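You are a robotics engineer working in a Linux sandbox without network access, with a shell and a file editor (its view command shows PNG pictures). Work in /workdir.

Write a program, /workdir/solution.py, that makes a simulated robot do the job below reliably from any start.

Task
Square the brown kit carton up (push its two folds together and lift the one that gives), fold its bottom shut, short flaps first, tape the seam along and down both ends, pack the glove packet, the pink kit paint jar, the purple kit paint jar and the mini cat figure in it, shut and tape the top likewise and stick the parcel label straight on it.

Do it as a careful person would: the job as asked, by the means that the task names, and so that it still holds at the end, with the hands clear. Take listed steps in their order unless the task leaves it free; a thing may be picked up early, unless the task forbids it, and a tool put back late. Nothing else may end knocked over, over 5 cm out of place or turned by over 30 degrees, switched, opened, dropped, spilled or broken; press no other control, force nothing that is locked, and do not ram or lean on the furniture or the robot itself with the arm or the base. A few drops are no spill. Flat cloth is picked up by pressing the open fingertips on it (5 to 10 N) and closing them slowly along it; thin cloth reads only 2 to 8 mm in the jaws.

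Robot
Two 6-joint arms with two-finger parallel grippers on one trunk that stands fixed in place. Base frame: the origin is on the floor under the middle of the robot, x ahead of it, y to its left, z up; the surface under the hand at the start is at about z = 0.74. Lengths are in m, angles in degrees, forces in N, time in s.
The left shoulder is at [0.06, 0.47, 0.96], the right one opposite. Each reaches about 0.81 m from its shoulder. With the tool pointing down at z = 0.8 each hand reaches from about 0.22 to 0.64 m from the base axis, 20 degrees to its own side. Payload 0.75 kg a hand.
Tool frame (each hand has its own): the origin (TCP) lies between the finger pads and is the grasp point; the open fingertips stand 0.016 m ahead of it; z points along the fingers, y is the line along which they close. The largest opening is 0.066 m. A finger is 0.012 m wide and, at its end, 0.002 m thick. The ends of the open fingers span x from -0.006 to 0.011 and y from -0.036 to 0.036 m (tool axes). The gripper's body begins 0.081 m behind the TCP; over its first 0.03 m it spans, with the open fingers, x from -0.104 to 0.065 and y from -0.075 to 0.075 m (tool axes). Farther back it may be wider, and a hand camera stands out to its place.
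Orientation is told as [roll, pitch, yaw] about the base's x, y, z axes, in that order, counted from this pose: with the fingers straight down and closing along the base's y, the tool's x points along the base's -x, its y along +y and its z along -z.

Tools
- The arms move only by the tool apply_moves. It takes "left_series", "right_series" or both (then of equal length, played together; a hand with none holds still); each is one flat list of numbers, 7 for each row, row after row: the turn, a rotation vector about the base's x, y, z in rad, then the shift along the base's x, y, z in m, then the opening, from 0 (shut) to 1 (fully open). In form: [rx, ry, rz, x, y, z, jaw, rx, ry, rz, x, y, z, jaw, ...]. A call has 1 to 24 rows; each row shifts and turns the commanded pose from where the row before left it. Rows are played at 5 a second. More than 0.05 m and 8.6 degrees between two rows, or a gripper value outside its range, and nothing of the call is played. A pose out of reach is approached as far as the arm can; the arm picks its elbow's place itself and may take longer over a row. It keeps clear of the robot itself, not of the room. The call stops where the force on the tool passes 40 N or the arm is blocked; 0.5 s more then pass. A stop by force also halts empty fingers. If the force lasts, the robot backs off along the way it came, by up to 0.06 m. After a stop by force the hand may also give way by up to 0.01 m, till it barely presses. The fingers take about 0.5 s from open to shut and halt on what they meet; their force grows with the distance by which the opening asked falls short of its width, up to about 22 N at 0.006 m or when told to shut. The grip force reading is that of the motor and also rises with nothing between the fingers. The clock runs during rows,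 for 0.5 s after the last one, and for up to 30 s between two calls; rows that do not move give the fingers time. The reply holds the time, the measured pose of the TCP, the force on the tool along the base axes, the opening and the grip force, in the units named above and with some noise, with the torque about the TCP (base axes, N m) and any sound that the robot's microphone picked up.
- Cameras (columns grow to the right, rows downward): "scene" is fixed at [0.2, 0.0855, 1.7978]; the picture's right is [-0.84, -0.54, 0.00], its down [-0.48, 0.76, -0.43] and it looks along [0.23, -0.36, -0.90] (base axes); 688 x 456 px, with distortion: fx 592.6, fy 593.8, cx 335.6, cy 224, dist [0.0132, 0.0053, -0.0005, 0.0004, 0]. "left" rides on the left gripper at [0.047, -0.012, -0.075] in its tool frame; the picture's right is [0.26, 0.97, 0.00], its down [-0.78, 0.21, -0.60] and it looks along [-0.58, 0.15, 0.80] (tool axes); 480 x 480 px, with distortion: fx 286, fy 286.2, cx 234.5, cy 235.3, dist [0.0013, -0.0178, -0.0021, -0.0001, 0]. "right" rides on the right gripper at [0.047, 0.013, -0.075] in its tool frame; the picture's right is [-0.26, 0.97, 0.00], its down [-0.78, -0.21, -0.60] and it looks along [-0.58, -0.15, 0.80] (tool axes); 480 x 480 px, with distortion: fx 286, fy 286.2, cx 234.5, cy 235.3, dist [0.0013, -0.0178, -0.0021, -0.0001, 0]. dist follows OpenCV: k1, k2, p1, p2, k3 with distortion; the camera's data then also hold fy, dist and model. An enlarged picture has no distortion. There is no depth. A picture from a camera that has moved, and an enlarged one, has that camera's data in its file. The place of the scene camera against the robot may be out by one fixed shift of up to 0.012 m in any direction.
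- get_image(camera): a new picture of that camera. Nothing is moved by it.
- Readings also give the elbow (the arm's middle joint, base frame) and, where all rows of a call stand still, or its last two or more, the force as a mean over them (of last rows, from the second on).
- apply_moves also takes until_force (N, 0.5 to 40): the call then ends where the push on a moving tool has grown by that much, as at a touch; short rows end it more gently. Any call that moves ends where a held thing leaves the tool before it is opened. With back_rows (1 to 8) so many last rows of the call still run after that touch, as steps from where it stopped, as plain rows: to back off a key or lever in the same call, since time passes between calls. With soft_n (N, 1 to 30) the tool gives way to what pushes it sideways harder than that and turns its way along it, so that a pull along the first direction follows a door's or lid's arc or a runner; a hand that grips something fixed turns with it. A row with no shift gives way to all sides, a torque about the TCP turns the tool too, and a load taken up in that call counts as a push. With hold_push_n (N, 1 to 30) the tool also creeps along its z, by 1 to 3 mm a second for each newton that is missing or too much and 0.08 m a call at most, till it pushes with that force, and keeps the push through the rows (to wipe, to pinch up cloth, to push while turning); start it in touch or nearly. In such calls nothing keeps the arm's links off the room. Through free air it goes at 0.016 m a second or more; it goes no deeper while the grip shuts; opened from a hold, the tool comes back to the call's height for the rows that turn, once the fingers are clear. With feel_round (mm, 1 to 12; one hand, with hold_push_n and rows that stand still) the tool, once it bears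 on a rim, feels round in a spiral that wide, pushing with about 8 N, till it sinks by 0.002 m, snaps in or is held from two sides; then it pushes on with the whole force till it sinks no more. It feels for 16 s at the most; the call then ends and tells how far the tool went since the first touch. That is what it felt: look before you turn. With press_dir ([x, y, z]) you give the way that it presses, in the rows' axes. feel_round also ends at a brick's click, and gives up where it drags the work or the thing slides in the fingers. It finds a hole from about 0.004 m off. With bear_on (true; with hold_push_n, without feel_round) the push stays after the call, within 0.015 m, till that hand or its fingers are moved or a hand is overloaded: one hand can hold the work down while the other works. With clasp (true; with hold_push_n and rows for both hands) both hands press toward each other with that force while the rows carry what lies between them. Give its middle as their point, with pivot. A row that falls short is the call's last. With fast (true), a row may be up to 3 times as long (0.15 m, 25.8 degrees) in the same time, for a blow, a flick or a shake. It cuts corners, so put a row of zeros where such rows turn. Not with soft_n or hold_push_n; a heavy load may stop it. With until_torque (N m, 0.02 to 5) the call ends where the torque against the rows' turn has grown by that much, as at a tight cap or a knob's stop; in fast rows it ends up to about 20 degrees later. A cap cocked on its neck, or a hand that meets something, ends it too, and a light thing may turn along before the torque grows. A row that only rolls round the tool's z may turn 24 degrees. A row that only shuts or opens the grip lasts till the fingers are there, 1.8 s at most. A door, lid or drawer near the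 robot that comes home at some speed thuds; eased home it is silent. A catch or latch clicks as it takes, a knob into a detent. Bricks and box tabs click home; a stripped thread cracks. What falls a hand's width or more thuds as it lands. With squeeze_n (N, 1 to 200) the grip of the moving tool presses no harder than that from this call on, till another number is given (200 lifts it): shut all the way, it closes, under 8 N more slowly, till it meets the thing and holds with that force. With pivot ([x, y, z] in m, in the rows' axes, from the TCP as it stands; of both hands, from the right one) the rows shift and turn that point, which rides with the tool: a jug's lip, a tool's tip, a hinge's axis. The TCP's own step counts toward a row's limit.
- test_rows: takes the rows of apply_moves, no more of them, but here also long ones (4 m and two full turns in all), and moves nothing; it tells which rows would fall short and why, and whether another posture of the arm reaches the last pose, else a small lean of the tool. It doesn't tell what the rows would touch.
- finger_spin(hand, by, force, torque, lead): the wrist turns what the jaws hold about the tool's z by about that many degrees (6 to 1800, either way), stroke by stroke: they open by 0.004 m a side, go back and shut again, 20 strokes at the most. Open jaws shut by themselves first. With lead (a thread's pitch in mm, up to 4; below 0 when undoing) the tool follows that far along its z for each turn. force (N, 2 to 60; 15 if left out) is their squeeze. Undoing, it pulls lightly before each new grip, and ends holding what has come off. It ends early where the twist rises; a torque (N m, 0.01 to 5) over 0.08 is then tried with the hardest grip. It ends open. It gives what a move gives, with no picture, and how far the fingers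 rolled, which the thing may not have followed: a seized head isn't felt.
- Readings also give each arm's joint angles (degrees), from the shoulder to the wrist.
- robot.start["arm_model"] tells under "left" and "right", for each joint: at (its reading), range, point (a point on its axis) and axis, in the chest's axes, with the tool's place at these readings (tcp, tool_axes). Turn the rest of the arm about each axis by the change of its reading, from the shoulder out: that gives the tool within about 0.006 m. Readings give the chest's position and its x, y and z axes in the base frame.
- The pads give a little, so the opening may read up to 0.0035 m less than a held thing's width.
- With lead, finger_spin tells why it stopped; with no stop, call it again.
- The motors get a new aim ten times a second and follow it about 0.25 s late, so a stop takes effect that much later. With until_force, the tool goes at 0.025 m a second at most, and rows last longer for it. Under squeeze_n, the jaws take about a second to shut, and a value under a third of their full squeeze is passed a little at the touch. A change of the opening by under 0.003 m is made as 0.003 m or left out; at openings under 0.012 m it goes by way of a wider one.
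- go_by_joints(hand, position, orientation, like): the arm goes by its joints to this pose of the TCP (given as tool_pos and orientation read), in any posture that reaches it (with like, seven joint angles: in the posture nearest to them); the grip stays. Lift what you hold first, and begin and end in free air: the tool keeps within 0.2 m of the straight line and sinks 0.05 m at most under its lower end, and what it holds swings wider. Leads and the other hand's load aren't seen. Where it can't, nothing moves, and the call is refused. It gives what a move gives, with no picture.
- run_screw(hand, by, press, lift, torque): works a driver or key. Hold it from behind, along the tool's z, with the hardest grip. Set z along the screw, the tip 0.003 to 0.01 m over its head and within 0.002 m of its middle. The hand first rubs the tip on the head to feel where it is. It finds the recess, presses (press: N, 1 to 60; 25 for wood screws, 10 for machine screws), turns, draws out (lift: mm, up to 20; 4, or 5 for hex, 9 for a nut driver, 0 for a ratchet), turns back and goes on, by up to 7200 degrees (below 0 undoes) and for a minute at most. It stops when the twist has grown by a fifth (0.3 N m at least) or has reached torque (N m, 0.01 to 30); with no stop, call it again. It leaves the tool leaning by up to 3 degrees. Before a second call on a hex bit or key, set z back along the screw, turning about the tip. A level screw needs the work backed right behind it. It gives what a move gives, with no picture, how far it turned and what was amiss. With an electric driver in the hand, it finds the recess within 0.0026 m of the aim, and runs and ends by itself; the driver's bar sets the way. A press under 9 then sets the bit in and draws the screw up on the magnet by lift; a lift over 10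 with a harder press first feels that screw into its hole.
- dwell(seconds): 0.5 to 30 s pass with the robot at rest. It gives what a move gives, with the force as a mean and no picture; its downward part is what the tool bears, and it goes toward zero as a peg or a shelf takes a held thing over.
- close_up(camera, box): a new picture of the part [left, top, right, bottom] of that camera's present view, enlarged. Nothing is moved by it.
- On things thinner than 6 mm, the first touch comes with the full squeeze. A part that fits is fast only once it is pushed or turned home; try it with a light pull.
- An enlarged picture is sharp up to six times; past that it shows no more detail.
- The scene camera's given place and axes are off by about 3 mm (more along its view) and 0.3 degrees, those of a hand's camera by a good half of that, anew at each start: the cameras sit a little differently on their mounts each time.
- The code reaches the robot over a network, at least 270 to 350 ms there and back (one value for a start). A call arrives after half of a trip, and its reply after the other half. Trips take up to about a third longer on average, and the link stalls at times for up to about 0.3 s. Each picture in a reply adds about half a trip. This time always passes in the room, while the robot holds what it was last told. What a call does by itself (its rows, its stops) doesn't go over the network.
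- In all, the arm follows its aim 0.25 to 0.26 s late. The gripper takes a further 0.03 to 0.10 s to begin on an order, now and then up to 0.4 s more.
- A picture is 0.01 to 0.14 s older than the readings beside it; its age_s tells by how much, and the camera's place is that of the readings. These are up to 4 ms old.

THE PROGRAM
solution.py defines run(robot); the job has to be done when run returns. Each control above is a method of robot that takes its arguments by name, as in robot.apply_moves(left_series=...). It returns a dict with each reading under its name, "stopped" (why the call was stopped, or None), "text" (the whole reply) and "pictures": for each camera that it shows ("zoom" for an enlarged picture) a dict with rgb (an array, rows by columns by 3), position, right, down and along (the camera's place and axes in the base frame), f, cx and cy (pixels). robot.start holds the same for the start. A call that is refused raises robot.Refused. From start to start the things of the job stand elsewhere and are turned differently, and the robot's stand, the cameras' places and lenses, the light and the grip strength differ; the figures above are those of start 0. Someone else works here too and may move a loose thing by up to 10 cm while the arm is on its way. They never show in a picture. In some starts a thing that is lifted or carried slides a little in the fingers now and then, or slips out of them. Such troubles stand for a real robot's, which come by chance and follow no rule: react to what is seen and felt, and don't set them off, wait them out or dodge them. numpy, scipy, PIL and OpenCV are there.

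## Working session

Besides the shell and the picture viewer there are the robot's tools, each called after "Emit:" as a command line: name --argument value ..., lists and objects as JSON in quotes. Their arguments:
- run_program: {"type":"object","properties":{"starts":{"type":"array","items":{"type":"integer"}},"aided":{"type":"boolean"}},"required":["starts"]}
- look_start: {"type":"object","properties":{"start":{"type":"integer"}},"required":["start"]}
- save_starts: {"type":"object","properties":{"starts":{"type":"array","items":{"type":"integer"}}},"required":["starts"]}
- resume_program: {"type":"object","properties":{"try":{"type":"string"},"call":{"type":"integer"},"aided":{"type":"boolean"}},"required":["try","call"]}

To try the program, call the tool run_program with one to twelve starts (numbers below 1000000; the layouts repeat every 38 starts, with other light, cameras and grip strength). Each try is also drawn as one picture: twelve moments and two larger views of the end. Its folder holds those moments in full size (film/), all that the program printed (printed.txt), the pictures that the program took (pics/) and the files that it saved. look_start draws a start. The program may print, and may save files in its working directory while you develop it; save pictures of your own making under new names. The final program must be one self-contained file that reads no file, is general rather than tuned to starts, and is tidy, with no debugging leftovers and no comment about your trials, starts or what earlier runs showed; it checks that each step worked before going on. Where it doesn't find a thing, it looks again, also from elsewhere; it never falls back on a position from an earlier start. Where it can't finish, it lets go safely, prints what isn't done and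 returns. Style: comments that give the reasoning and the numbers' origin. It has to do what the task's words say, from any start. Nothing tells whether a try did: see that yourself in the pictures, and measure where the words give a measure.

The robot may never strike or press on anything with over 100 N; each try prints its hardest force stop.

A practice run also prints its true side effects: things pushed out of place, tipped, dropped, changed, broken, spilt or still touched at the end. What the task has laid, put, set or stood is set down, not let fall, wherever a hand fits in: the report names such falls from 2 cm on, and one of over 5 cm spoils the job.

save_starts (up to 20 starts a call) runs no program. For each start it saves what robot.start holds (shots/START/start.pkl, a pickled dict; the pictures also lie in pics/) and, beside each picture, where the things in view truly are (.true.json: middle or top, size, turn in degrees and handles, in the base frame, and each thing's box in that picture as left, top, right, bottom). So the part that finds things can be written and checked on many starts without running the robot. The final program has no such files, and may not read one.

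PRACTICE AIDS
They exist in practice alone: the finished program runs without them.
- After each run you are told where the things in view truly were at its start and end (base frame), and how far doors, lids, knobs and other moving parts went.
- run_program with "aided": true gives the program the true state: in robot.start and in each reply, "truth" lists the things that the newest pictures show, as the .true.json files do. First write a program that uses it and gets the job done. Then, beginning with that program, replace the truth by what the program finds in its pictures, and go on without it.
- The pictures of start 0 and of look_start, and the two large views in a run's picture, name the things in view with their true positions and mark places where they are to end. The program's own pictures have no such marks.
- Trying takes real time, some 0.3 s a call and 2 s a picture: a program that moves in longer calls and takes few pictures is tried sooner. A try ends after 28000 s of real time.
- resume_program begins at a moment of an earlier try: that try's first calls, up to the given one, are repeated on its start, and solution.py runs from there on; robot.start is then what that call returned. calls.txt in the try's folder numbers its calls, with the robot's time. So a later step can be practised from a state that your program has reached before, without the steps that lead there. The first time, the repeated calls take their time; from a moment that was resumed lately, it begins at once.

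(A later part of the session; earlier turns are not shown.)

```bash
cd /workdir; ls; wc -l src/*.py exp/aid.py exp/e40.py; cat exp/e40.py
```

```text
dev
exp
old
pics
runs
shots
solution.py
src
start0
v
  281 src/a_geom.py
  231 src/b_motion.py
   91 src/c_vision.py
   37 src/d_carton.py
   18 src/e_eyes.py
   97 src/g_fold.py
   78 src/h_pack.py
  124 src/i_tape.py
  141 src/x_dev.py
   31 exp/aid.py
    8 exp/e40.py
 1137 total
def run(robot):
    b=Aid(robot,STATE); b.things.pop(PACKET); b.things.pop(PURPLE)
    b.carry('left',CAT,[b.box.frame@p for p in PLACES[CAT]],(0,8,-8,16,-16,24,-24)); b.things.pop(CAT); b.pic('left'); b.inbox(); b.ck('cat')
    b.shift_box([pose((0.39,-0.13,0.8455),rot(Z,138))]); b.inbox(); b.ck('atT')
    b.travel('left',tool((0.3,0.2,1.02),-Z,Y),b.around())
    b.fold_short({'right':'near'},last=152); b.find_box(); b.fold_short({'right':'far'},last=152); b.find_box(); b.inbox(); b.ck('shorts')
    b.fold_long(); b.find_box(); b.ck('long')
    b.take_gun(); b.hold_seam(); b.find_box(); b.ck('held')
```

```bash
cd /workdir; cat src/a_geom.py src/b_motion.py
```

```text
import re
from itertools import product

import cv2
import numpy as np
from scipy import ndimage
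from scipy.optimize import least_squares
from scipy.spatial import cKDTree
from scipy.spatial.transform import Rotation

# ---------------------------------------------------------------- geometry
# Poses are 4 x 4 matrices in the base frame; lengths are in m and angles in degrees.

X, Y, Z = np.eye(3)
TABLE = 0.74
HANDS = ('left', 'right')
DOWN = np.diag([-1.0, 1.0, -1.0])  # the tool's axes at orientation [0, 0, 0]


class Trouble(Exception):
    """A step can't go on as planned."""


def vec(*a):
    return np.array(a, float)


def norm(v):
    return float(np.linalg.norm(v))


def unit(v):
    return np.asarray(v, float) / norm(v)


def cos(a):
    return np.cos(np.radians(a))


def sin(a):
    return np.sin(np.radians(a))


def tan(a):
    return np.tan(np.radians(a))


def wrap(a, period=360):
    return (a + period / 2) % period - period / 2


def heading(v):
    return float(np.degrees(np.arctan2(v[1], v[0])))


def rot(axis, angle):
    x, y, z = unit(axis)
    k = np.array([[0, -z, y], [z, 0, -x], [-y, x, 0]])
    return np.eye(3) + sin(angle) * k + (1 - cos(angle)) * k @ k


def spin(v):
    """The rotation of a rotation vector given in degrees."""
    return rot(v, norm(v)) if norm(v) > 1e-12 else np.eye(3)


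def pose(p=(0, 0, 0), R=np.eye(3)):
    T = np.eye(4)
    T[:3, :3], T[:3, 3] = R, p
    return T


def inv(T):
    return pose(-T[:3, :3].T @ T[:3, 3], T[:3, :3].T)


def at(T, p):
    return np.asarray(p, float) @ T[:3, :3].T + T[:3, 3]


def shifted(T, d):
    return pose(T[:3, 3] + d, T[:3, :3])


def turned(T, axis, angle, about=None):
    about = T[:3, 3] if about is None else np.asarray(about, float)
    R = rot(axis, angle)
    return pose(about + R @ (T[:3, 3] - about), R @ T[:3, :3])


def tool(p, z, y):
    """The tool at p with its fingers along z, closing as nearly along y as that allows."""
    z = unit(z)
    y = unit(y - z * (z @ y))
    return pose(p, np.column_stack([np.cross(y, z), y, z]))


def fingers(tip, z, y):
    """The same for the point between the fingertips, which is 16 mm ahead of the TCP."""
    T = tool(tip, z, y)
    return shifted(T, -T[:3, :3] @ vec(0.003, 0, 0.016))


def turn_between(A, B):
    """The rotation vector, in rad about the base's axes, that takes pose A to pose B."""
    return Rotation.from_matrix(B[:3, :3] @ A[:3, :3].T).as_rotvec()


def between(A, B, share):
    R = spin(share * np.degrees(turn_between(A, B))) @ A[:3, :3]
    return pose(A[:3, 3] + share * (B[:3, 3] - A[:3, 3]), R)


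# ---------------------------------------------------------------- the arms
# Link lengths and joint ranges are those of robot.start["arm_model"]. Its third joint is
# fixed, which leaves six; the left arm is the mirror image of the right one.

SHOULDER = {'left': vec(0.06, 0.47, 0.96), 'right': vec(0.06, -0.47, 0.96)}
MIRROR = {'left': vec(-1, 1, 1, -1, 1, -1), 'right': np.ones(6)}
UPPER_ARM, FOREARM, HAND = np.hypot(0.3, 0.06), 0.3, 0.2
CRANK = np.degrees(np.arctan2(0.06, 0.3))
LOWEST = vec(-175, -104, 2, -175, -105, -175)
HIGHEST = vec(175, 70, 178, 175, 126, 175)


def links(side, q):
    """The tool's pose, the elbow, the wrist and the six joint axes at the joint angles q."""
    q = q * MIRROR[side]
    waist = rot(Z, q[0])
    elbow = SHOULDER[side] + waist @ rot(Y, q[1] + CRANK)[:, 2] * UPPER_ARM
    fore = waist @ rot(Y, q[1] + q[2])
    wrist = elbow + fore[:, 2] * FOREARM
    rolled = fore @ rot(Z, q[3])
    R = rolled @ rot(Y, q[4]) @ rot(Z, q[5])
    axes = np.array([Z, waist[:, 1], waist[:, 1], fore[:, 2], rolled[:, 1], R[:, 2]])
    return pose(wrist + R[:, 2] * HAND, R), elbow, wrist, axes * MIRROR[side][:, None]


def fk(side, q):
    return links(side, q)[0]


def postures(side, T):
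    """The joint angles within range that give the tool pose T: none, one or both wrists."""
    w = T[:3, 3] - HAND * T[:3, 2] - SHOULDER[side]
    c = (w @ w - UPPER_ARM ** 2 - FOREARM ** 2) / (2 * UPPER_ARM * FOREARM)
    if abs(c) > 1:
        return []
    bend = np.degrees(np.arccos(c))
    lean = heading([w[2], np.hypot(w[0], w[1])]) - heading([UPPER_ARM + FOREARM * c, FOREARM * sin(bend)])
    M = (rot(Z, heading(w)) @ rot(Y, lean + bend)).T @ T[:3, :3]
    a, b, c = heading(M[:, 2]), np.degrees(np.arccos(np.clip(M[2, 2], -1, 1))), heading([-M[2, 0], M[2, 1]])
    both = [vec(heading(w), lean - CRANK, bend + CRANK, *wrist) * MIRROR[side]
            for wrist in ((a, b, c), (wrap(a + 180), -b, wrap(c + 180)))]
    return [q for q in both if (q >= LOWEST).all() and (q <= HIGHEST).all()]


def ik(side, T, near):
    return min(postures(side, T), key=lambda q: np.abs(q - near).sum(), default=None)


# ---------------------------------------------------------------- room to move
# The hand is taken as points on a few solids, measured in the scene camera's pictures and
# checked against the gripper's given size. Everything else is taken as boxes.


def solid(near, far, step=0.009):
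    """Points on the skin between two rectangles (z, x from, x to, y from, y to) across the tool."""
    points = []
    count = int(abs(near[0] - far[0]) / step) + 2
    for k, (z, x0, x1, y0, y1) in enumerate(np.linspace(near, far, count)):
        xs, ys = (np.linspace(a, b, int(abs(b - a) / step) + 2) for a, b in ((x0, x1), (y0, y1)))
        points += [(x, y, z) for x in xs for y in ys if k in (0, count - 1) or x in (x0, x1) or y in (y0, y1)]
    return np.array(points)


FINGER = np.vstack([solid((0.016, -0.0015, 0.008, 0, 0.002), (-0.04, -0.023, 0.022, 0, 0.022)),
                    solid((-0.048, -0.023, 0.022, 0, 0.023), (-0.081, -0.022, 0.014, 0, 0.028), 0.014)])
PALM = np.vstack([solid((-0.081, -0.028, 0.01, -0.075, 0.075), (-0.106, -0.028, 0.01, -0.075, 0.075), 0.012),
                  solid((-0.083, -0.035, 0.02, -0.03, 0.03), (-0.2, -0.025, 0.025, -0.03, 0.03), 0.018),
                  solid((-0.097, -0.104, -0.075, -0.022, 0.022), (-0.135, -0.095, -0.03, -0.022, 0.022), 0.014)])
LENS = solid((-0.072, 0.043, 0.06, 0.005, 0.024), (-0.092, 0.04, 0.065, 0.005, 0.024), 0.01)
LINK_RADIUS = 0.045


def hand_points(side, width):
    """The gripper in the tool's frame, with the fingers that far apart."""
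    finger = FINGER + Y * width / 2
    return np.vstack([finger, finger * vec(1, -1, 1), PALM, LENS * vec(1, 1 if side == 'right' else -1, 1)])


def link_points(side, q):
    """Points along the middle of the upper arm and the forearm."""
    _, elbow, wrist, _ = links(side, q)
    return np.vstack([np.linspace(SHOULDER[side], elbow, 7), np.linspace(elbow, wrist, 10)])


def gap(points, boxes):
    """The least distance from the points to boxes given as (pose, size); below 0 inside one."""
    least = 0.1
    middle = points.mean(0)
    spread = np.sqrt(((points - middle) ** 2).sum(1).max())
    for T, size in boxes:
        half = np.asarray(size) / 2
        if (np.abs((middle - T[:3, 3]) @ T[:3, :3]) - half).max() - spread < least:
            d = np.abs((points - T[:3, 3]) @ T[:3, :3]) - half
            d = d[d.max(1) < max(least, 0)]
            if len(d):
                least = min(least, (np.linalg.norm(np.maximum(d, 0), axis=1) + np.minimum(d.max(1), 0)).min())
    return least


def slack(side, q):
    """How far an arm is from stretching, from its joints' ends and from a straight wrist, where
    it would have to whirl. One degree counts as 2 mm."""
    stretch = norm(links(side, q)[2] - SHOULDER[side])
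    return min(0.595 - stretch, 0.002 * min(np.minimum(q - LOWEST, HIGHEST - q).min(), q[4] - 8))


# The table, the arms' platform at its farthest, and the leaflet that leans behind the work.
FURNITURE = [(pose((0.7, 0, TABLE - 0.1)), (1.0, 3.0, 0.2)), (pose((-0.02, 0, 0.635)), (0.48, 1.3, 0.4)),
             (pose((0.78, -0.2, 0.86), rot(Y, 15)), (0.14, 0.5, 0.3))]


class Room:
    """What one arm has to keep clear of: the furniture, some boxes and the other arm."""

    def __init__(self, arm, other, boxes, width, beside=None):
        self.arm, self.boxes = arm, FURNITURE + list(boxes)
        self.points = np.vstack([hand_points(arm.side, width), arm.load])
        track = [other.aim] if beside is None else [other.joints_for(T, bent=True) for T in beside]
        points = np.vstack([hand_points(other.side, other.width), other.load])
        self.hand = cKDTree(np.vstack([at(other.true_pose(q), points) for q in track]))
        self.limb = cKDTree(np.vstack([link_points(other.side, q + other.zero) for q in track]))

    def clearance(self, q):
        points = at(self.arm.true_pose(q), self.points)
        limb = link_points(self.arm.side, q + self.arm.zero)
        near = lambda tree, some: tree.query(some, distance_upper_bound=0.15)[0].min()
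        # Both arms may be out of place, so they keep 8 mm more from each other than from things.
        arms = min(near(self.hand, points[::4]), near(self.limb, limb) - 2 * LINK_RADIUS,
                   min(near(self.limb, points[::4]), near(self.hand, limb)) - LINK_RADIUS) - 0.008
        return min(arms, gap(points, self.boxes), gap(limb[4:], self.boxes) - LINK_RADIUS)

    def route(self, start, goal):
        """Joint angles to pass on the way, found by growing a random tree from either end."""
        ends = [(q, self.clearance(q)) for q in (start, goal)]

        def free(a, b):
            count = int(np.abs(b - a).max() / 2.5) + 2
            for k in sorted(range(1, count + 1), key=lambda k: -(k & -k)):
                q = a + (b - a) * k / count
                # 25 mm in the open, less where the way begins or ends close to something.
                need = min([0.025] + [had - 0.003 + 0.001 * np.abs(q - end).max() for end, had in ends])
                if self.clearance(q) < need:
                    return False
            return True

        if free(start, goal):
            return [goal]
        random = np.random.default_rng(0)
        trees = [[start]], [[goal]]
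        for n in range(400):
            scatter = min(6 + n / 4, 35)
            via = start + (goal - start) * random.uniform(-0.1, 1.1)
            via = via + scatter * (random.normal(size=6) * vec(0.6, 0.6, 0.6, 1, 1, 1) - vec(0, 0.6, 0, 0, 0, 0))
            via = np.clip(via, np.maximum(LOWEST, vec(-175, -80, 20, -175, 12, -175)), HIGHEST - 5)
            if self.clearance(via) < 0.025:
                continue
            joined = []
            for tree in trees:
                nearest = sorted(tree[1:], key=lambda way: np.abs(way[-1] - via).sum())[:2]
                joined.append(next((way for way in tree[:1] + nearest if free(way[-1], via)), None))
            if all(way is not None for way in joined):
                return joined[0][1:] + [via] + joined[1][::-1]
            for tree, way in zip(trees, joined):
                if way is not None:
                    tree.append(way + [via])
        raise Trouble(f'the {self.arm.side} hand finds no free way')


# ---------------------------------------------------------------- moving
# A soft joint rests short of its command by its friction and sags under the arm's weight.
# Both are added to the command beforehand. The figures, in degrees, are fits of commanded
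# against read joint angles; the sag's are per metre of lever of the elbow, wrist and TCP.

FRICTION = vec(0.2, 1.03, 0.48, 0.32, 0.26, 0.27)
SAG = np.array([[0, 0, 0], [1.66, 0.88, 1.53], [0, 1.55, -0.48], [0, 0, 3.25], [0, 0, 0.9], [0, 0, 0]])
OPENING = 0.066


class Arm:
    def __init__(self, side, reading):
        self.side = side
        self.zero = np.zeros(6)  # true minus read joint angles
        self.base = np.eye(4)  # takes the shoulder from its nominal place to its true one
        self.bias = np.zeros(6)  # tracking error that friction and sag don't explain
        self.way = np.zeros(6)  # the way each joint last moved, -1 to 1
        self.jaw = 1.0
        self.load = np.zeros((0, 3))  # points on what the hand holds, in the tool's frame
        self.read(reading)
        self.restart()

    def read(self, reading):
        get = lambda name: np.array(reading[self.side + '_' + name], float)
        R = Rotation.from_euler('xyz', get('orientation'), degrees=True).as_matrix() @ DOWN
        self.read_pose = pose(get('tool_pos'), R)
        self.q = np.delete(get('joint angles'), 2)
        self.force = get('wrist_force')
        self.width = float(get('grip_width'))

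    def restart(self):
        """After a stop the robot's own aim lies where the tool is."""
        self.sent, self.aim = self.read_pose, self.q

    def true_pose(self, q):
        return self.base @ fk(self.side, q + self.zero)

    @property
    def tcp(self):
        return self.true_pose(self.q)

    @property
    def goal(self):
        return self.true_pose(self.aim)

    @property
    def lag(self):
        """How far the tool is held off its goal; the joints make about 1 N of each mm."""
        return self.tcp[:3, 3] - self.goal[:3, 3]

    def joints_for(self, T, near=None, bent=False):
        """The joint angles for T; with bent, those with the wrist bent the usual way."""
        near = self.aim if near is None else near
        found = [q - self.zero for q in postures(self.side, inv(self.base) @ T) if q[4] > 0 or not bent]
        return min(found, key=lambda q: np.abs(q - near).sum(), default=None)

    def sag(self, q):
        T, elbow, wrist, axes = links(self.side, q)
        pivots = np.array([SHOULDER[self.side]] * 2 + [elbow] + [wrist] * 3)
        levers = [-np.cross(axes, p - pivots)[:, 2] for p in (elbow, wrist, T[:3, 3])]
        return (SAG * np.transpose(levers)).sum(1)

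    def command(self, q):
        """The pose to ask for so that the joints go on from their last aim to q."""
        self.way = np.clip(self.way + (q - self.aim) / 0.15, -1, 1)
        self.aim = q
        return fk(self.side, q + FRICTION * self.way - self.sag(q) - self.bias)


class Body:
    def __init__(self, robot):
        self.robot = robot
        self.heard = []
        self.arms = {side: Arm(side, robot.start) for side in HANDS}
        self.left, self.right = self.arms['left'], self.arms['right']

    def call(self, name, **arguments):
        reply = getattr(self.robot, name)(**arguments)
        self.heard += re.findall('rip|snap|thud', ' '.join(re.findall('heard:.*', reply['text'])))
        if 'left_tool_pos' in reply:
            for arm in self.arms.values():
                arm.read(reply)
        return reply

    def play(self, tracks, jaws=None, rest=0, **options):
        """Plays lists of joint angles, one row each, and tells whether they ran to their end."""
        for side, jaw in (jaws or {}).items():
            self.arms[side].jaw = float(np.clip(jaw / OPENING, 0, 1))
        arms = [self.arms[side] for side in HANDS if side in tracks or side in (jaws or {})]
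        count = max([len(track) for track in tracks.values()] + [1])
        rows = []
        for i in range(count):
            poses = [arm.command(tracks[arm.side][i]) if arm.side in tracks else arm.sent for arm in arms]
            steps = [np.r_[turn_between(arm.sent, T), T[:3, 3] - arm.sent[:3, 3]] for arm, T in zip(arms, poses)]
            parts = int(max(max(norm(s[:3]) / 0.148, norm(s[3:]) / 0.049) for s in steps)) + 1
            rows += [[s / parts for s in steps]] * parts
            for arm, T in zip(arms, poses):
                arm.sent = T
        rows += [[np.zeros(6)] * len(arms)] * rest
        for first in range(0, len(rows), 24):
            series = {arm.side + '_series': [float(a) for row in rows[first:first + 24] for a in (*row[k], arm.jaw)]
                      for k, arm in enumerate(arms)}
            if self.call('apply_moves', **series, **options)['stopped']:
                for arm in arms:
                    arm.restart()
                return False
        return True

    def move(self, paths, speed=0.15, turn=35, **options):
        """Moves the tools in step along straight lines through the poses of their paths."""
        paths = {side: [path] if isinstance(path, np.ndarray) else path for side, path in paths.items()}
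        last = {side: self.arms[side].goal for side in paths}
        tracks = {side: [self.arms[side].aim] for side in paths}
        for poses in zip(*paths.values()):
            ends = dict(zip(paths, poses))
            seconds = max(max(norm(T[:3, 3] - last[side][:3, 3]) / speed,
                              np.degrees(norm(turn_between(last[side], T))) / turn) for side, T in ends.items())
            count = max(1, int(np.ceil(5 * seconds - 0.01)))
            for side, T in ends.items():
                for i in range(count):
                    q = self.arms[side].joints_for(between(last[side], T, (i + 1) / count), tracks[side][-1])
                    if q is None or np.abs(q - tracks[side][-1]).max() > 60:
                        raise Trouble(f'the {side} hand cannot reach {np.round(T[:3, 3], 2)}')
                    tracks[side].append(q)
            last = ends
        return self.play({side: track[1:] for side, track in tracks.items()}, **options)

    def swing(self, side, stations, **options):
        """Moves by straight lines in joint space, which pass through stretched wrists smoothly."""
        track = [self.arms[side].aim]
        for q in stations:
            way = [fk(side, p) for p in np.linspace(track[-1], q, 9)]
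            length = max(norm(B[:3, 3] - A[:3, 3]) / 0.042 for A, B in zip(way, way[1:]))
            turn = max(norm(turn_between(A, B)) / 0.135 for A, B in zip(way, way[1:]))
            count = int(max(8 * length, 8 * turn, np.abs(q - track[-1]).max() / 10)) + 1
            track += list(np.linspace(track[-1], q, count + 1)[1:])
        return self.play({side: track[1:]}, **options)

    def room(self, side, boxes, width=None, beside=None):
        arm, other = (self.left, self.right) if side == 'left' else (self.right, self.left)
        return Room(arm, other, boxes, arm.width if width is None else width, beside)

    def travel(self, side, T, boxes, width=None):
        """Takes a hand through free air to T, round these boxes, and sets its opening on the way."""
        arm = self.arms[side]
        goal = arm.joints_for(T, bent=True)
        if goal is None:
            raise Trouble(f'the {side} hand cannot reach {np.round(T[:3, 3], 2)}')
        stations = self.room(side, boxes, max(arm.width, width or 0)).route(arm.aim, goal)
        return self.swing(side, stations, jaws=None if width is None else {side: width})

    def rate(self, side, paths, boxes, width=0.0, beside=None, enough=0.03):
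        """The room and reach left by the best of these paths, each a list of poses, and its index."""
        arm, room = self.arms[side], self.room(side, boxes, width, beside)
        ranked = []
        for index, path in enumerate(paths):
            track = [arm.joints_for(T, bent=True) for T in path]
            if all(q is not None for q in track) and np.abs(np.diff(track, axis=0)).max(initial=0) < 90:
                reach = min(slack(side, q + arm.zero) for q in track)
                # Among paths with equal room, those that are easily reached come first.
                bonus = 0.1 * min(reach, 0.06) - 2e-5 * np.abs(track[0] - arm.aim).sum()
                ranked.append((min(reach, enough), bonus, index, track))
        best, choice = -1, (-1, None)
        for score, bonus, index, track in sorted(ranked, key=lambda r: -r[0] - r[1]):
            for q in track[::-1]:
                if score + bonus > best:
                    score = min(score, room.clearance(q))
            if score + bonus > best:
                best, choice = score + bonus, (score, index)
        return choice

    def best(self, side, make, options, boxes, width=0.0, beside=None):
        """The option for which make gives the path with the most room."""
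        options = list(options)
        room, index = self.rate(side, [make(*option) for option in options], boxes, width, beside)
        if room < 0:
            raise Trouble(f'the {side} hand has no room at {np.round(make(*options[0])[-1][:3, 3], 2)}')
        return options[index]

    def jump(self, side, T):
        """Goes by the robot's own planner, which also makes its aim known exactly."""
        arm = self.arms[side]
        q = arm.joints_for(T)
        arm.sent = arm.command(q)
        angles = Rotation.from_matrix(arm.sent[:3, :3] @ DOWN).as_euler('xyz', degrees=True)
        self.call('go_by_joints', hand=side, position=arm.sent[:3, 3].tolist(), orientation=angles.tolist(),
                  like=np.insert(q, 2, 0).tolist())

    def settle(self, *sides, within=0.002, tries=3):
        """Takes out what is left of the tracking error. The tools have to be free of contact."""
        for _ in range(tries):
            arms = [self.arms[side] for side in sides]
            arms = [arm for arm in arms if norm(arm.lag) > within or norm(turn_between(arm.tcp, arm.goal)) > 0.02]
            if not arms:
                return
            for arm in arms:
                error = arm.q - arm.aim
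                off = np.abs(error) > 0.12
                arm.bias = arm.bias + np.where(off, np.clip(error, -3, 3), 0) * np.where(error * arm.way < 0, 1, 0.7)
                arm.way = np.where(off, -np.sign(error), arm.way)
            self.play({arm.side: [arm.aim] for arm in arms})

    def trace(self, paths, most=0.012, speed=0.05):
        """Follows paths under a light load: each step adds what the tool fell short by in the
        one before, up to a limit, so that the force stays small where something is in the way."""
        extra = {side: np.zeros(3) for side in paths}
        for poses in zip(*paths.values()):
            if not self.move({side: shifted(T, extra[side]) for side, T in zip(paths, poses)}, speed=speed):
                return False
            for side, T in zip(paths, poses):
                extra[side] = extra[side] + 0.8 * (T[:3, 3] - self.arms[side].tcp[:3, 3])
                extra[side] *= min(1, most / max(norm(extra[side]), 1e-9))
        return True

    def grip(self, side, width, **options):
        return self.play({}, jaws={side: width}, **options)

    def shift(self, side, by, **options):
        return self.move({side: shifted(self.arms[side].goal, by)}, **options)

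    def lower(self, sides, step, most=0.045):
        """Lowers what the hands hold in small steps until the table bears it."""
        arms = [self.arms[side] for side in sides]
        hanging = np.mean([arm.lag[2] for arm in arms])
        for _ in range(int(most / step)):
            self.move({arm.side: shifted(arm.goal, -step * Z) for arm in arms})
            # Friction alone can hold a joint back by some 4 mm at the tool.
            if np.mean([arm.lag[2] for arm in arms]) - hanging > 0.0055:
                return
```

```bash
cd /workdir; cat src/c_vision.py src/d_carton.py src/e_eyes.py src/g_fold.py src/h_pack.py
```

```text
# ---------------------------------------------------------------- cameras


def nudge(p, about=np.zeros(3)):
    """A small correction: a shift p[:3] in mm and a turn p[3:] in degrees about a point."""
    R = spin(p[3:])
    return pose(p[:3] / 1000 + about - R @ about, R)


def camera_pose(picture):
    axes = np.column_stack([picture[name] for name in ('right', 'down', 'along')])
    return pose(picture['position'], Rotation.from_matrix(axes).as_matrix())


class View:
    """A picture freed of distortion, with the camera's pose as the robot gave it."""

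    def __init__(self, picture):
        f = picture['f']
        self.K = np.array([[f, 0, picture['cx']], [0, picture.get('fy', f), picture['cy']], [0, 0, 1]])
        rgb = np.asarray(picture['rgb'], np.float32)
        if picture.get('dist') is not None:
            rgb = cv2.undistort(rgb, self.K, np.array(picture['dist'], float))
        self.rgb = rgb
        self.given = self.T = camera_pose(picture)
        self.side = None  # the hand that carries the camera
        self.free = np.ones(rgb.shape[:2], np.float32)  # 0 where the robot hides the room

    def pixels(self, points, T=None):
        local = at(inv(self.T if T is None else T), points)
        return (local[..., :2] / np.maximum(local[..., 2:], 0.005)) * np.diag(self.K)[:2] + self.K[:2, 2]

    def rays(self, pixels):
        xy = (np.asarray(pixels, float) - self.K[:2, 2]) / np.diag(self.K)[:2]
        return np.concatenate([xy, np.ones(xy.shape[:-1] + (1,))], -1) @ self.T[:3, :3].T

    def on_level(self, pixels, z):
        rays = self.rays(pixels)
        return self.T[:3, 3] + rays * ((z - self.T[2, 3]) / rays[..., 2:])

    def hide(self, points, margin=6):
        """Marks the convex hull of these points as hidden."""
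        hull = cv2.convexHull(np.clip(self.pixels(points), -3000, 3000).astype(np.int32))
        cv2.fillConvexPoly(self.free, hull, 0)
        cv2.polylines(self.free, [hull], True, 0, 2 * margin)


def sample(image, pixels):
    """The image's values at pixels given as a table; 0 beyond its border."""
    pixels = np.asarray(pixels, np.float32)
    return cv2.remap(image, pixels[..., 0], pixels[..., 1], cv2.INTER_LINEAR)


def finger_points(width):
    """The corners of each finger in the tool's frame: a thin triangle, 12 mm wide at its end."""
    return [np.array([[x, sign * (width / 2 + y), z] for z, xs, ys in ((0.016, (-0.006, 0.008), (0, 0.003)),
                                                                       (-0.06, (-0.024, 0.024), (0, 0.022)))
                      for x in xs for y in ys]) for sign in (-1, 1)]


def edge_points(edges, step=0.008):
    """Points along edges (from, to), each with a second point that gives the edge's direction."""
    rows = []
    for a, b in edges:
        a, b = np.asarray(a, float), np.asarray(b, float)
        count = max(2, int(norm(b - a) / step))
        rows += [(p, p + 0.002 * unit(b - a)) for p in a + np.outer((np.arange(count) + 0.5) / count, b - a)]
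    return np.array(rows)


def find_steps(view, image, points, reach, least):
    """Looks across each edge, within reach pixels, for where the image falls most steeply.

    Seen from the camera, an edge runs with its bright side on the left. Gives which points had
    such a step, the pixels where it lies and the edges' normals in the picture."""
    here, ahead = view.pixels(points[:, 0]), view.pixels(points[:, 1])
    along = (ahead - here) / np.maximum(np.linalg.norm(ahead - here, axis=1, keepdims=True), 1e-9)
    normal = np.column_stack([-along[:, 1], along[:, 0]])
    offsets = np.arange(-reach - 2, reach + 2.1, 0.5)
    line = here[:, None] + offsets[None, :, None] * normal[:, None]
    profile = np.mean([sample(image, line + k * along[:, None]) for k in (-1.5, 0, 1.5)], 0)
    profile = ndimage.gaussian_filter1d(profile, 1.5, axis=1)
    free = ndimage.minimum_filter1d(sample(view.free, line), 9, axis=1)[:, 3:-3] > 0.99
    fall = np.where(free, profile[:, :-6] - profile[:, 6:], 0)
    best = np.argmax(fall[:, 1:-1] * (1 - 0.3 * (offsets[4:-4] / reach) ** 2), axis=1) + 1
    a, b, c = (fall[np.arange(len(best)), best + k] for k in (-1, 0, 1))
    found = (b > least) & (b >= a) & (b >= c) & (a > 0) & (c > 0) & free[:, free.shape[1] // 2]
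    offset = offsets[3:-3][best] + 0.25 * (a - c) / np.minimum(a - 2 * b + c, -1e-9)
    return found, here + offset[:, None] * normal, normal


# ---------------------------------------------------------------- the carton
# Sizes between the creases, which lie on the inner faces of the board.

LENGTH, WIDTH, HEIGHT, FLAP, BOARD = 0.22, 0.15, 0.102, 0.076, 0.0035
SIDES = {'near': (X, LENGTH, WIDTH), 'far': (-X, LENGTH, WIDTH), 'left': (-Y, WIDTH, LENGTH), 'right': (Y, WIDTH, LENGTH)}


class Box:
    """The carton as it stands. Its frame lies in the middle between the creases of the long
    upper flaps; x runs along the seam, from the far end to the near one, and z is up."""

    def __init__(self, frame):
        self.frame = frame
        self.flaps = dict.fromkeys(SIDES, 0.0)  # 0 is upright, 90 is shut

    def hinge(self, name, angle):
        """A flap's frame: x along its crease, y out of its outer face, z to its free edge."""
        out, span, _ = SIDES[name]
        along = np.cross(out, Z)
        # The short flaps are creased one board lower, so that the long ones lie on them.
        middle = out * span / 2 - Z * (BOARD if span == LENGTH else 0)
        return self.frame @ pose(middle, rot(along, angle) @ np.column_stack([along, out, Z]))

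    def on_flap(self, name, angle, radius, along=0.0, off=0.0):
        return at(self.hinge(name, angle), (along, BOARD + off, radius))

    def parts(self, without=()):
        """The walls and flaps as boxes, for the check of room."""
        boxes = []
        for name, (_, _, breadth) in SIDES.items():
            boxes.append((self.hinge(name, 0) @ pose((0, BOARD / 2, -0.09)), (breadth, BOARD, 0.18)))
            if name not in without:
                middle = pose((0, BOARD / 2, FLAP / 2))
                boxes.append((self.hinge(name, self.flaps[name]) @ middle, (breadth - 2 * BOARD, BOARD, FLAP)))
        return boxes


PACKET, PINK, PURPLE, CAT, FEEDER, GUN = 'glove packet', 'pink jar', 'purple jar', 'cat figure', 'label feeder', 'tape gun'
SIZES = {PACKET: (0.09, 0.048, 0.026), PINK: (0.048, 0.048, 0.05), PURPLE: (0.048, 0.048, 0.05), CAT: (0.048, 0.031, 0.077)}
GUN_SIZE = (0.38, 0.15, 0.06)


def box_points(size):
    x, y, z = np.asarray(size) / 2
    return solid((-z, -x, x, -y, y), (z, -x, x, -y, y), 0.012)


class Eyes(Body):
    box = None

    def around(self, without=()):
        boxes = [thing for name, thing in self.things.items() if name not in without]
        return boxes + (self.box.parts(without) if self.box else [])


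# ---------------------------------------------------------------- folding
# A crease springs back by up to 58 degrees. A short flap therefore stays shut only if it has
# been pressed far into the carton; the long ones can't be, and are held until they are taped.

LONG = {'left': 'left', 'right': 'right'}  # which hand takes which flap
SHORT = {'left': 'near', 'right': 'far'}


class Folder(Eyes):
    def pinch(self, side, name, later=(), beside=None):
        """Takes a flap from above, in a way that allows the carton these later poses."""
        hinge = self.box.hinge(name, self.box.flaps[name])

        def path(lean, tilt, sign):
            T = hinge @ fingers((0, BOARD / 2, 0.044), -Z + tan(lean) * X - tan(tilt) * Y, sign * Y)
            return [shifted(T, 0.05 * hinge[:3, 2]), T] + [K @ inv(self.box.frame) @ T for K in later]

        options = product((0, 12, -12, 24, -24, 34, -34, 44, -44), (0, 12), (1, -1))
        above, T = path(*self.best(side, path, options, self.around([name]), 0.04, beside))[:2]
        self.travel(side, above, self.around(), 0.04)
        self.settle(side)
        self.move({side: T}, speed=0.08)
        self.grip(side, 0, rest=2, squeeze_n=200)

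    def let_go(self, *sides):
        self.play({}, jaws=dict.fromkeys(sides, 0.04), rest=1)
        self.move({side: shifted(self.arms[side].goal, 0.06 * Z) for side in sides})

    def drag(self, sides, stations):
        """Slides the carton through these poses by the flaps that are pinched."""
        frames = [self.box.frame] + list(stations)
        frames = [between(A, B, k / 4) for A, B in zip(frames, frames[1:]) for k in range(1, 5)]
        holds = {side: inv(self.box.frame) @ self.arms[side].goal for side in sides}
        self.move({side: [K @ hold for K in frames] for side, hold in holds.items()}, speed=0.07, turn=25)
        self.box.frame = frames[-1]

    def shift_box(self, stations):
        """With a short flap in either hand the carton follows exactly, also when it is full."""
        for side, name in SHORT.items():
            self.pinch(side, name, stations)
        self.drag(HANDS, stations)
        self.let_go(*HANDS)
        self.find_box()

    def bend(self, flaps, angles, radius, leans, along=0 * X, inside=False):
        """Turns flaps through these angles with shut fingers and holds them till the creases set.

        A fingertip doesn't slide on the board, so it follows the arc of one point of the flap.
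        leans gives how far the finger leans outward at the first and at the last angle."""
        axes, paths, starts = self.box.frame[:3, :3], {}, {}
        for side, name in flaps.items():
            out = SIDES[name][0]

            def poses(more, aside, turn, some=angles[::3] + angles[-1:]):
                path = []
                for angle in some:
                    share = np.clip((angle - angles[0]) / (angles[-1] - angles[0]) * 1.4 - 0.4, 0, 1)
                    lean = leans[0] + more + share * (leans[1] - leans[0] - more)
                    tip = self.box.on_flap(name, angle, radius, np.cross(out, Z) @ along, -BOARD * inside)
                    down = Z + out * tan(lean) + np.cross(out, Z) * tan(aside)
                    path.append(fingers(tip, -axes @ down, axes @ rot(Z, turn) @ X))
                return path

            def clear(*way):
                # Where the flap hangs outward, the finger comes from beside its free edge.
                hang = 0 if inside else (FLAP - radius) * sin(max(-angles[0], 0)) * 1.6
                return shifted(poses(*way, angles[:1])[0], axes @ out * (-0.025 if inside else 0.03 + hang))

            options = product((0, 10), (0, 15, -15, 30, -30, 40, -40), range(0, 360, 45))
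            way = self.best(side, lambda *way: [clear(*way)] + poses(*way), options,
                            self.around(flaps.values()), beside=paths.get('left'))
            paths[side], starts[side] = poses(*way, angles), clear(*way)
        for side in flaps:
            self.travel(side, starts[side], self.around(), 0)
        self.settle(*flaps)
        self.trace(paths)
        self.call('dwell', seconds=8)
        rest = np.sign(angles[-1]) * (abs(angles[-1]) - 17) / 1.445  # measured on these creases
        back = [k for k in range(len(angles) - 1) if abs(angles[k] - angles[-1]) < 80][::-2]
        self.move({side: [path[k] for k in back] + [shifted(path[back[-1]], 0.07 * Z)]
                   for side, path in paths.items()}, speed=0.08)
        self.box.flaps.update(dict.fromkeys(flaps.values(), rest))

    def fold_short(self, flaps, along=0 * X, last=157):
        # The finger leans outward to clear the upright flap's edge, and ends upright inside.
        self.bend(flaps, (0, 15, 30, 42, 54, 64, 72, 80, 88, 100, 115, 130, 142, last), 0.046, (15, -8), along)

    def fold_long(self):
        """Both hands push against each other, so the carton stays where it is."""
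        first = min(self.box.flaps['left'], self.box.flaps['right'], 0)
        self.bend(LONG, tuple(np.linspace(first, 90, int((90 - first) / 14) + 2)), 0.055, (25, 30), 0.04 * X)

    def splay(self):
        """The hand is wider than the carton, so the long flaps have to hang outward."""
        self.bend(LONG, (0, -20, -40, -60, -80, -98), 0.06, (15, 20), inside=True)


# ---------------------------------------------------------------- packing
# The short flaps sweep through both ends of the carton when they are pressed in. Only the flat
# packet may lie there; the jars and the cat stand in a row across the middle. The packet goes
# in tilted by 15 degrees, which keeps the hand's rail off the short flap above it.

FLOOR = -HEIGHT - 0.0005  # in the middle; the short flaps raise it by a board at the ends
PLACES = {
    PACKET: [pose((0.046 * end, y, FLOOR + BOARD + 0.0195), rot(Y, -15 * end) @ rot(Z, 90))
             for end in (-1, 1) for y in (0.012, -0.012)],
    PINK: [pose((0, 0.047, FLOOR + 0.025), rot(Z, yaw)) for yaw in (90, 70, 110)],
    PURPLE: [pose((0, -0.047, FLOOR + 0.025), rot(Z, yaw)) for yaw in (90, 70, 110)],
    CAT: [pose((0, 0, FLOOR + 0.0385))]}
# How far over its middle each is held, and the squeeze in N; the packet is of thin card.
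HOLDS = {PACKET: (0.013, 7), PINK: (0.019, 14), PURPLE: (0.019, 14), CAT: (0.0275, 10)}


class Packer(Folder):
    def plan_carry(self, side, name, goals, leans):
        """The room, the two tool poses and the goal of the best way to bring a thing to a goal."""
        frame, size = self.things[name]
        boxes, width = self.around([name]), min(size[1] + 0.018, OPENING)
        yaws = range(0, 360, 20) if name in (PINK, PURPLE) else (0, 180)
        picks = [frame @ pose(R=rot(Z, yaw)) for yaw in yaws]
        puts = [goal @ pose(R=rot(Z, yaw)) for goal in goals for yaw in (0, 180)]
        plans = []
        for lean in leans:
            hold = tool(HOLDS[name][0] * Z, rot(Y, lean) @ -Z, Y)
            (a, pick), (b, put) = (self.rate(side, [[shifted(K @ hold, rise * Z), K @ hold] for K in frames], boxes, w)
                                   for frames, rise, w in ((picks, 0.07, width), (puts, 0.1, size[1] + 0.008)))
            if min(a, b) > 0.004:
                plans.append((min(a, b, 0.015) - 1e-4 * abs(lean), picks[pick] @ hold, puts[put] @ hold, puts[put]))
        return max(plans, key=lambda plan: plan[0], default=(-1,))

    def descend(self, side, T, speed=0.08):
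        """Goes straight to T from a settled pose, and tells whether nothing was in the way."""
        free = self.move({side: T}, speed=speed) and norm(self.arms[side].lag) < 0.009
        if free:
            self.settle(side, tries=2)
        return free

    def carry(self, side, name, goals, leans):
        """Picks a thing up, sets it down at one of the goals and tells whether it got there."""
        arm, size = self.arms[side], self.things[name][1]
        for _ in range(4):
            room, *plan = self.plan_carry(side, name, goals, leans)
            if room < 0:
                return False
            pick, put, goal = plan
            self.travel(side, shifted(pick, 0.07 * Z), self.around(), min(size[1] + 0.018, OPENING))
            self.settle(side)
            if self.check_place(side, name) < 0.004:
                break
        held = self.descend(side, pick)
        if held:
            self.grip(side, 0, rest=3, squeeze_n=HOLDS[name][1])
            held = abs(arm.width - size[1]) < 0.01
        if held:
            frame = self.things.pop(name)[0]
            arm.load = at(inv(pick) @ frame, box_points(size))
            held = self.shift(side, 0.07 * Z) and self.travel(side, shifted(put, 0.115 * Z), self.around())
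            self.settle(side)
            held = held and self.descend(side, shifted(put, 0.01 * Z))
            held = held and self.move({side: shifted(put, -0.001 * Z)}, speed=0.03)
            self.things[name] = pose(goal[:3, 3], rot(Z, heading(goal[:3, 0]))), size
        # The fingers open wide only when they are over the neighbours, before the hand goes up.
        self.grip(side, arm.width + 0.011, rest=2)
        self.shift(side, 0.007 * Z)
        self.grip(side, min(arm.width + 0.02, OPENING))
        arm.load = np.zeros((0, 3))
        self.shift(side, 0.11 * Z)
        return held

    def pack(self):
        for name, places in PLACES.items():
            self.carry('left', name, [self.box.frame @ place for place in places], (0, 8, -8, 16, -16, 24, -24))
            self.things.pop(name)
```

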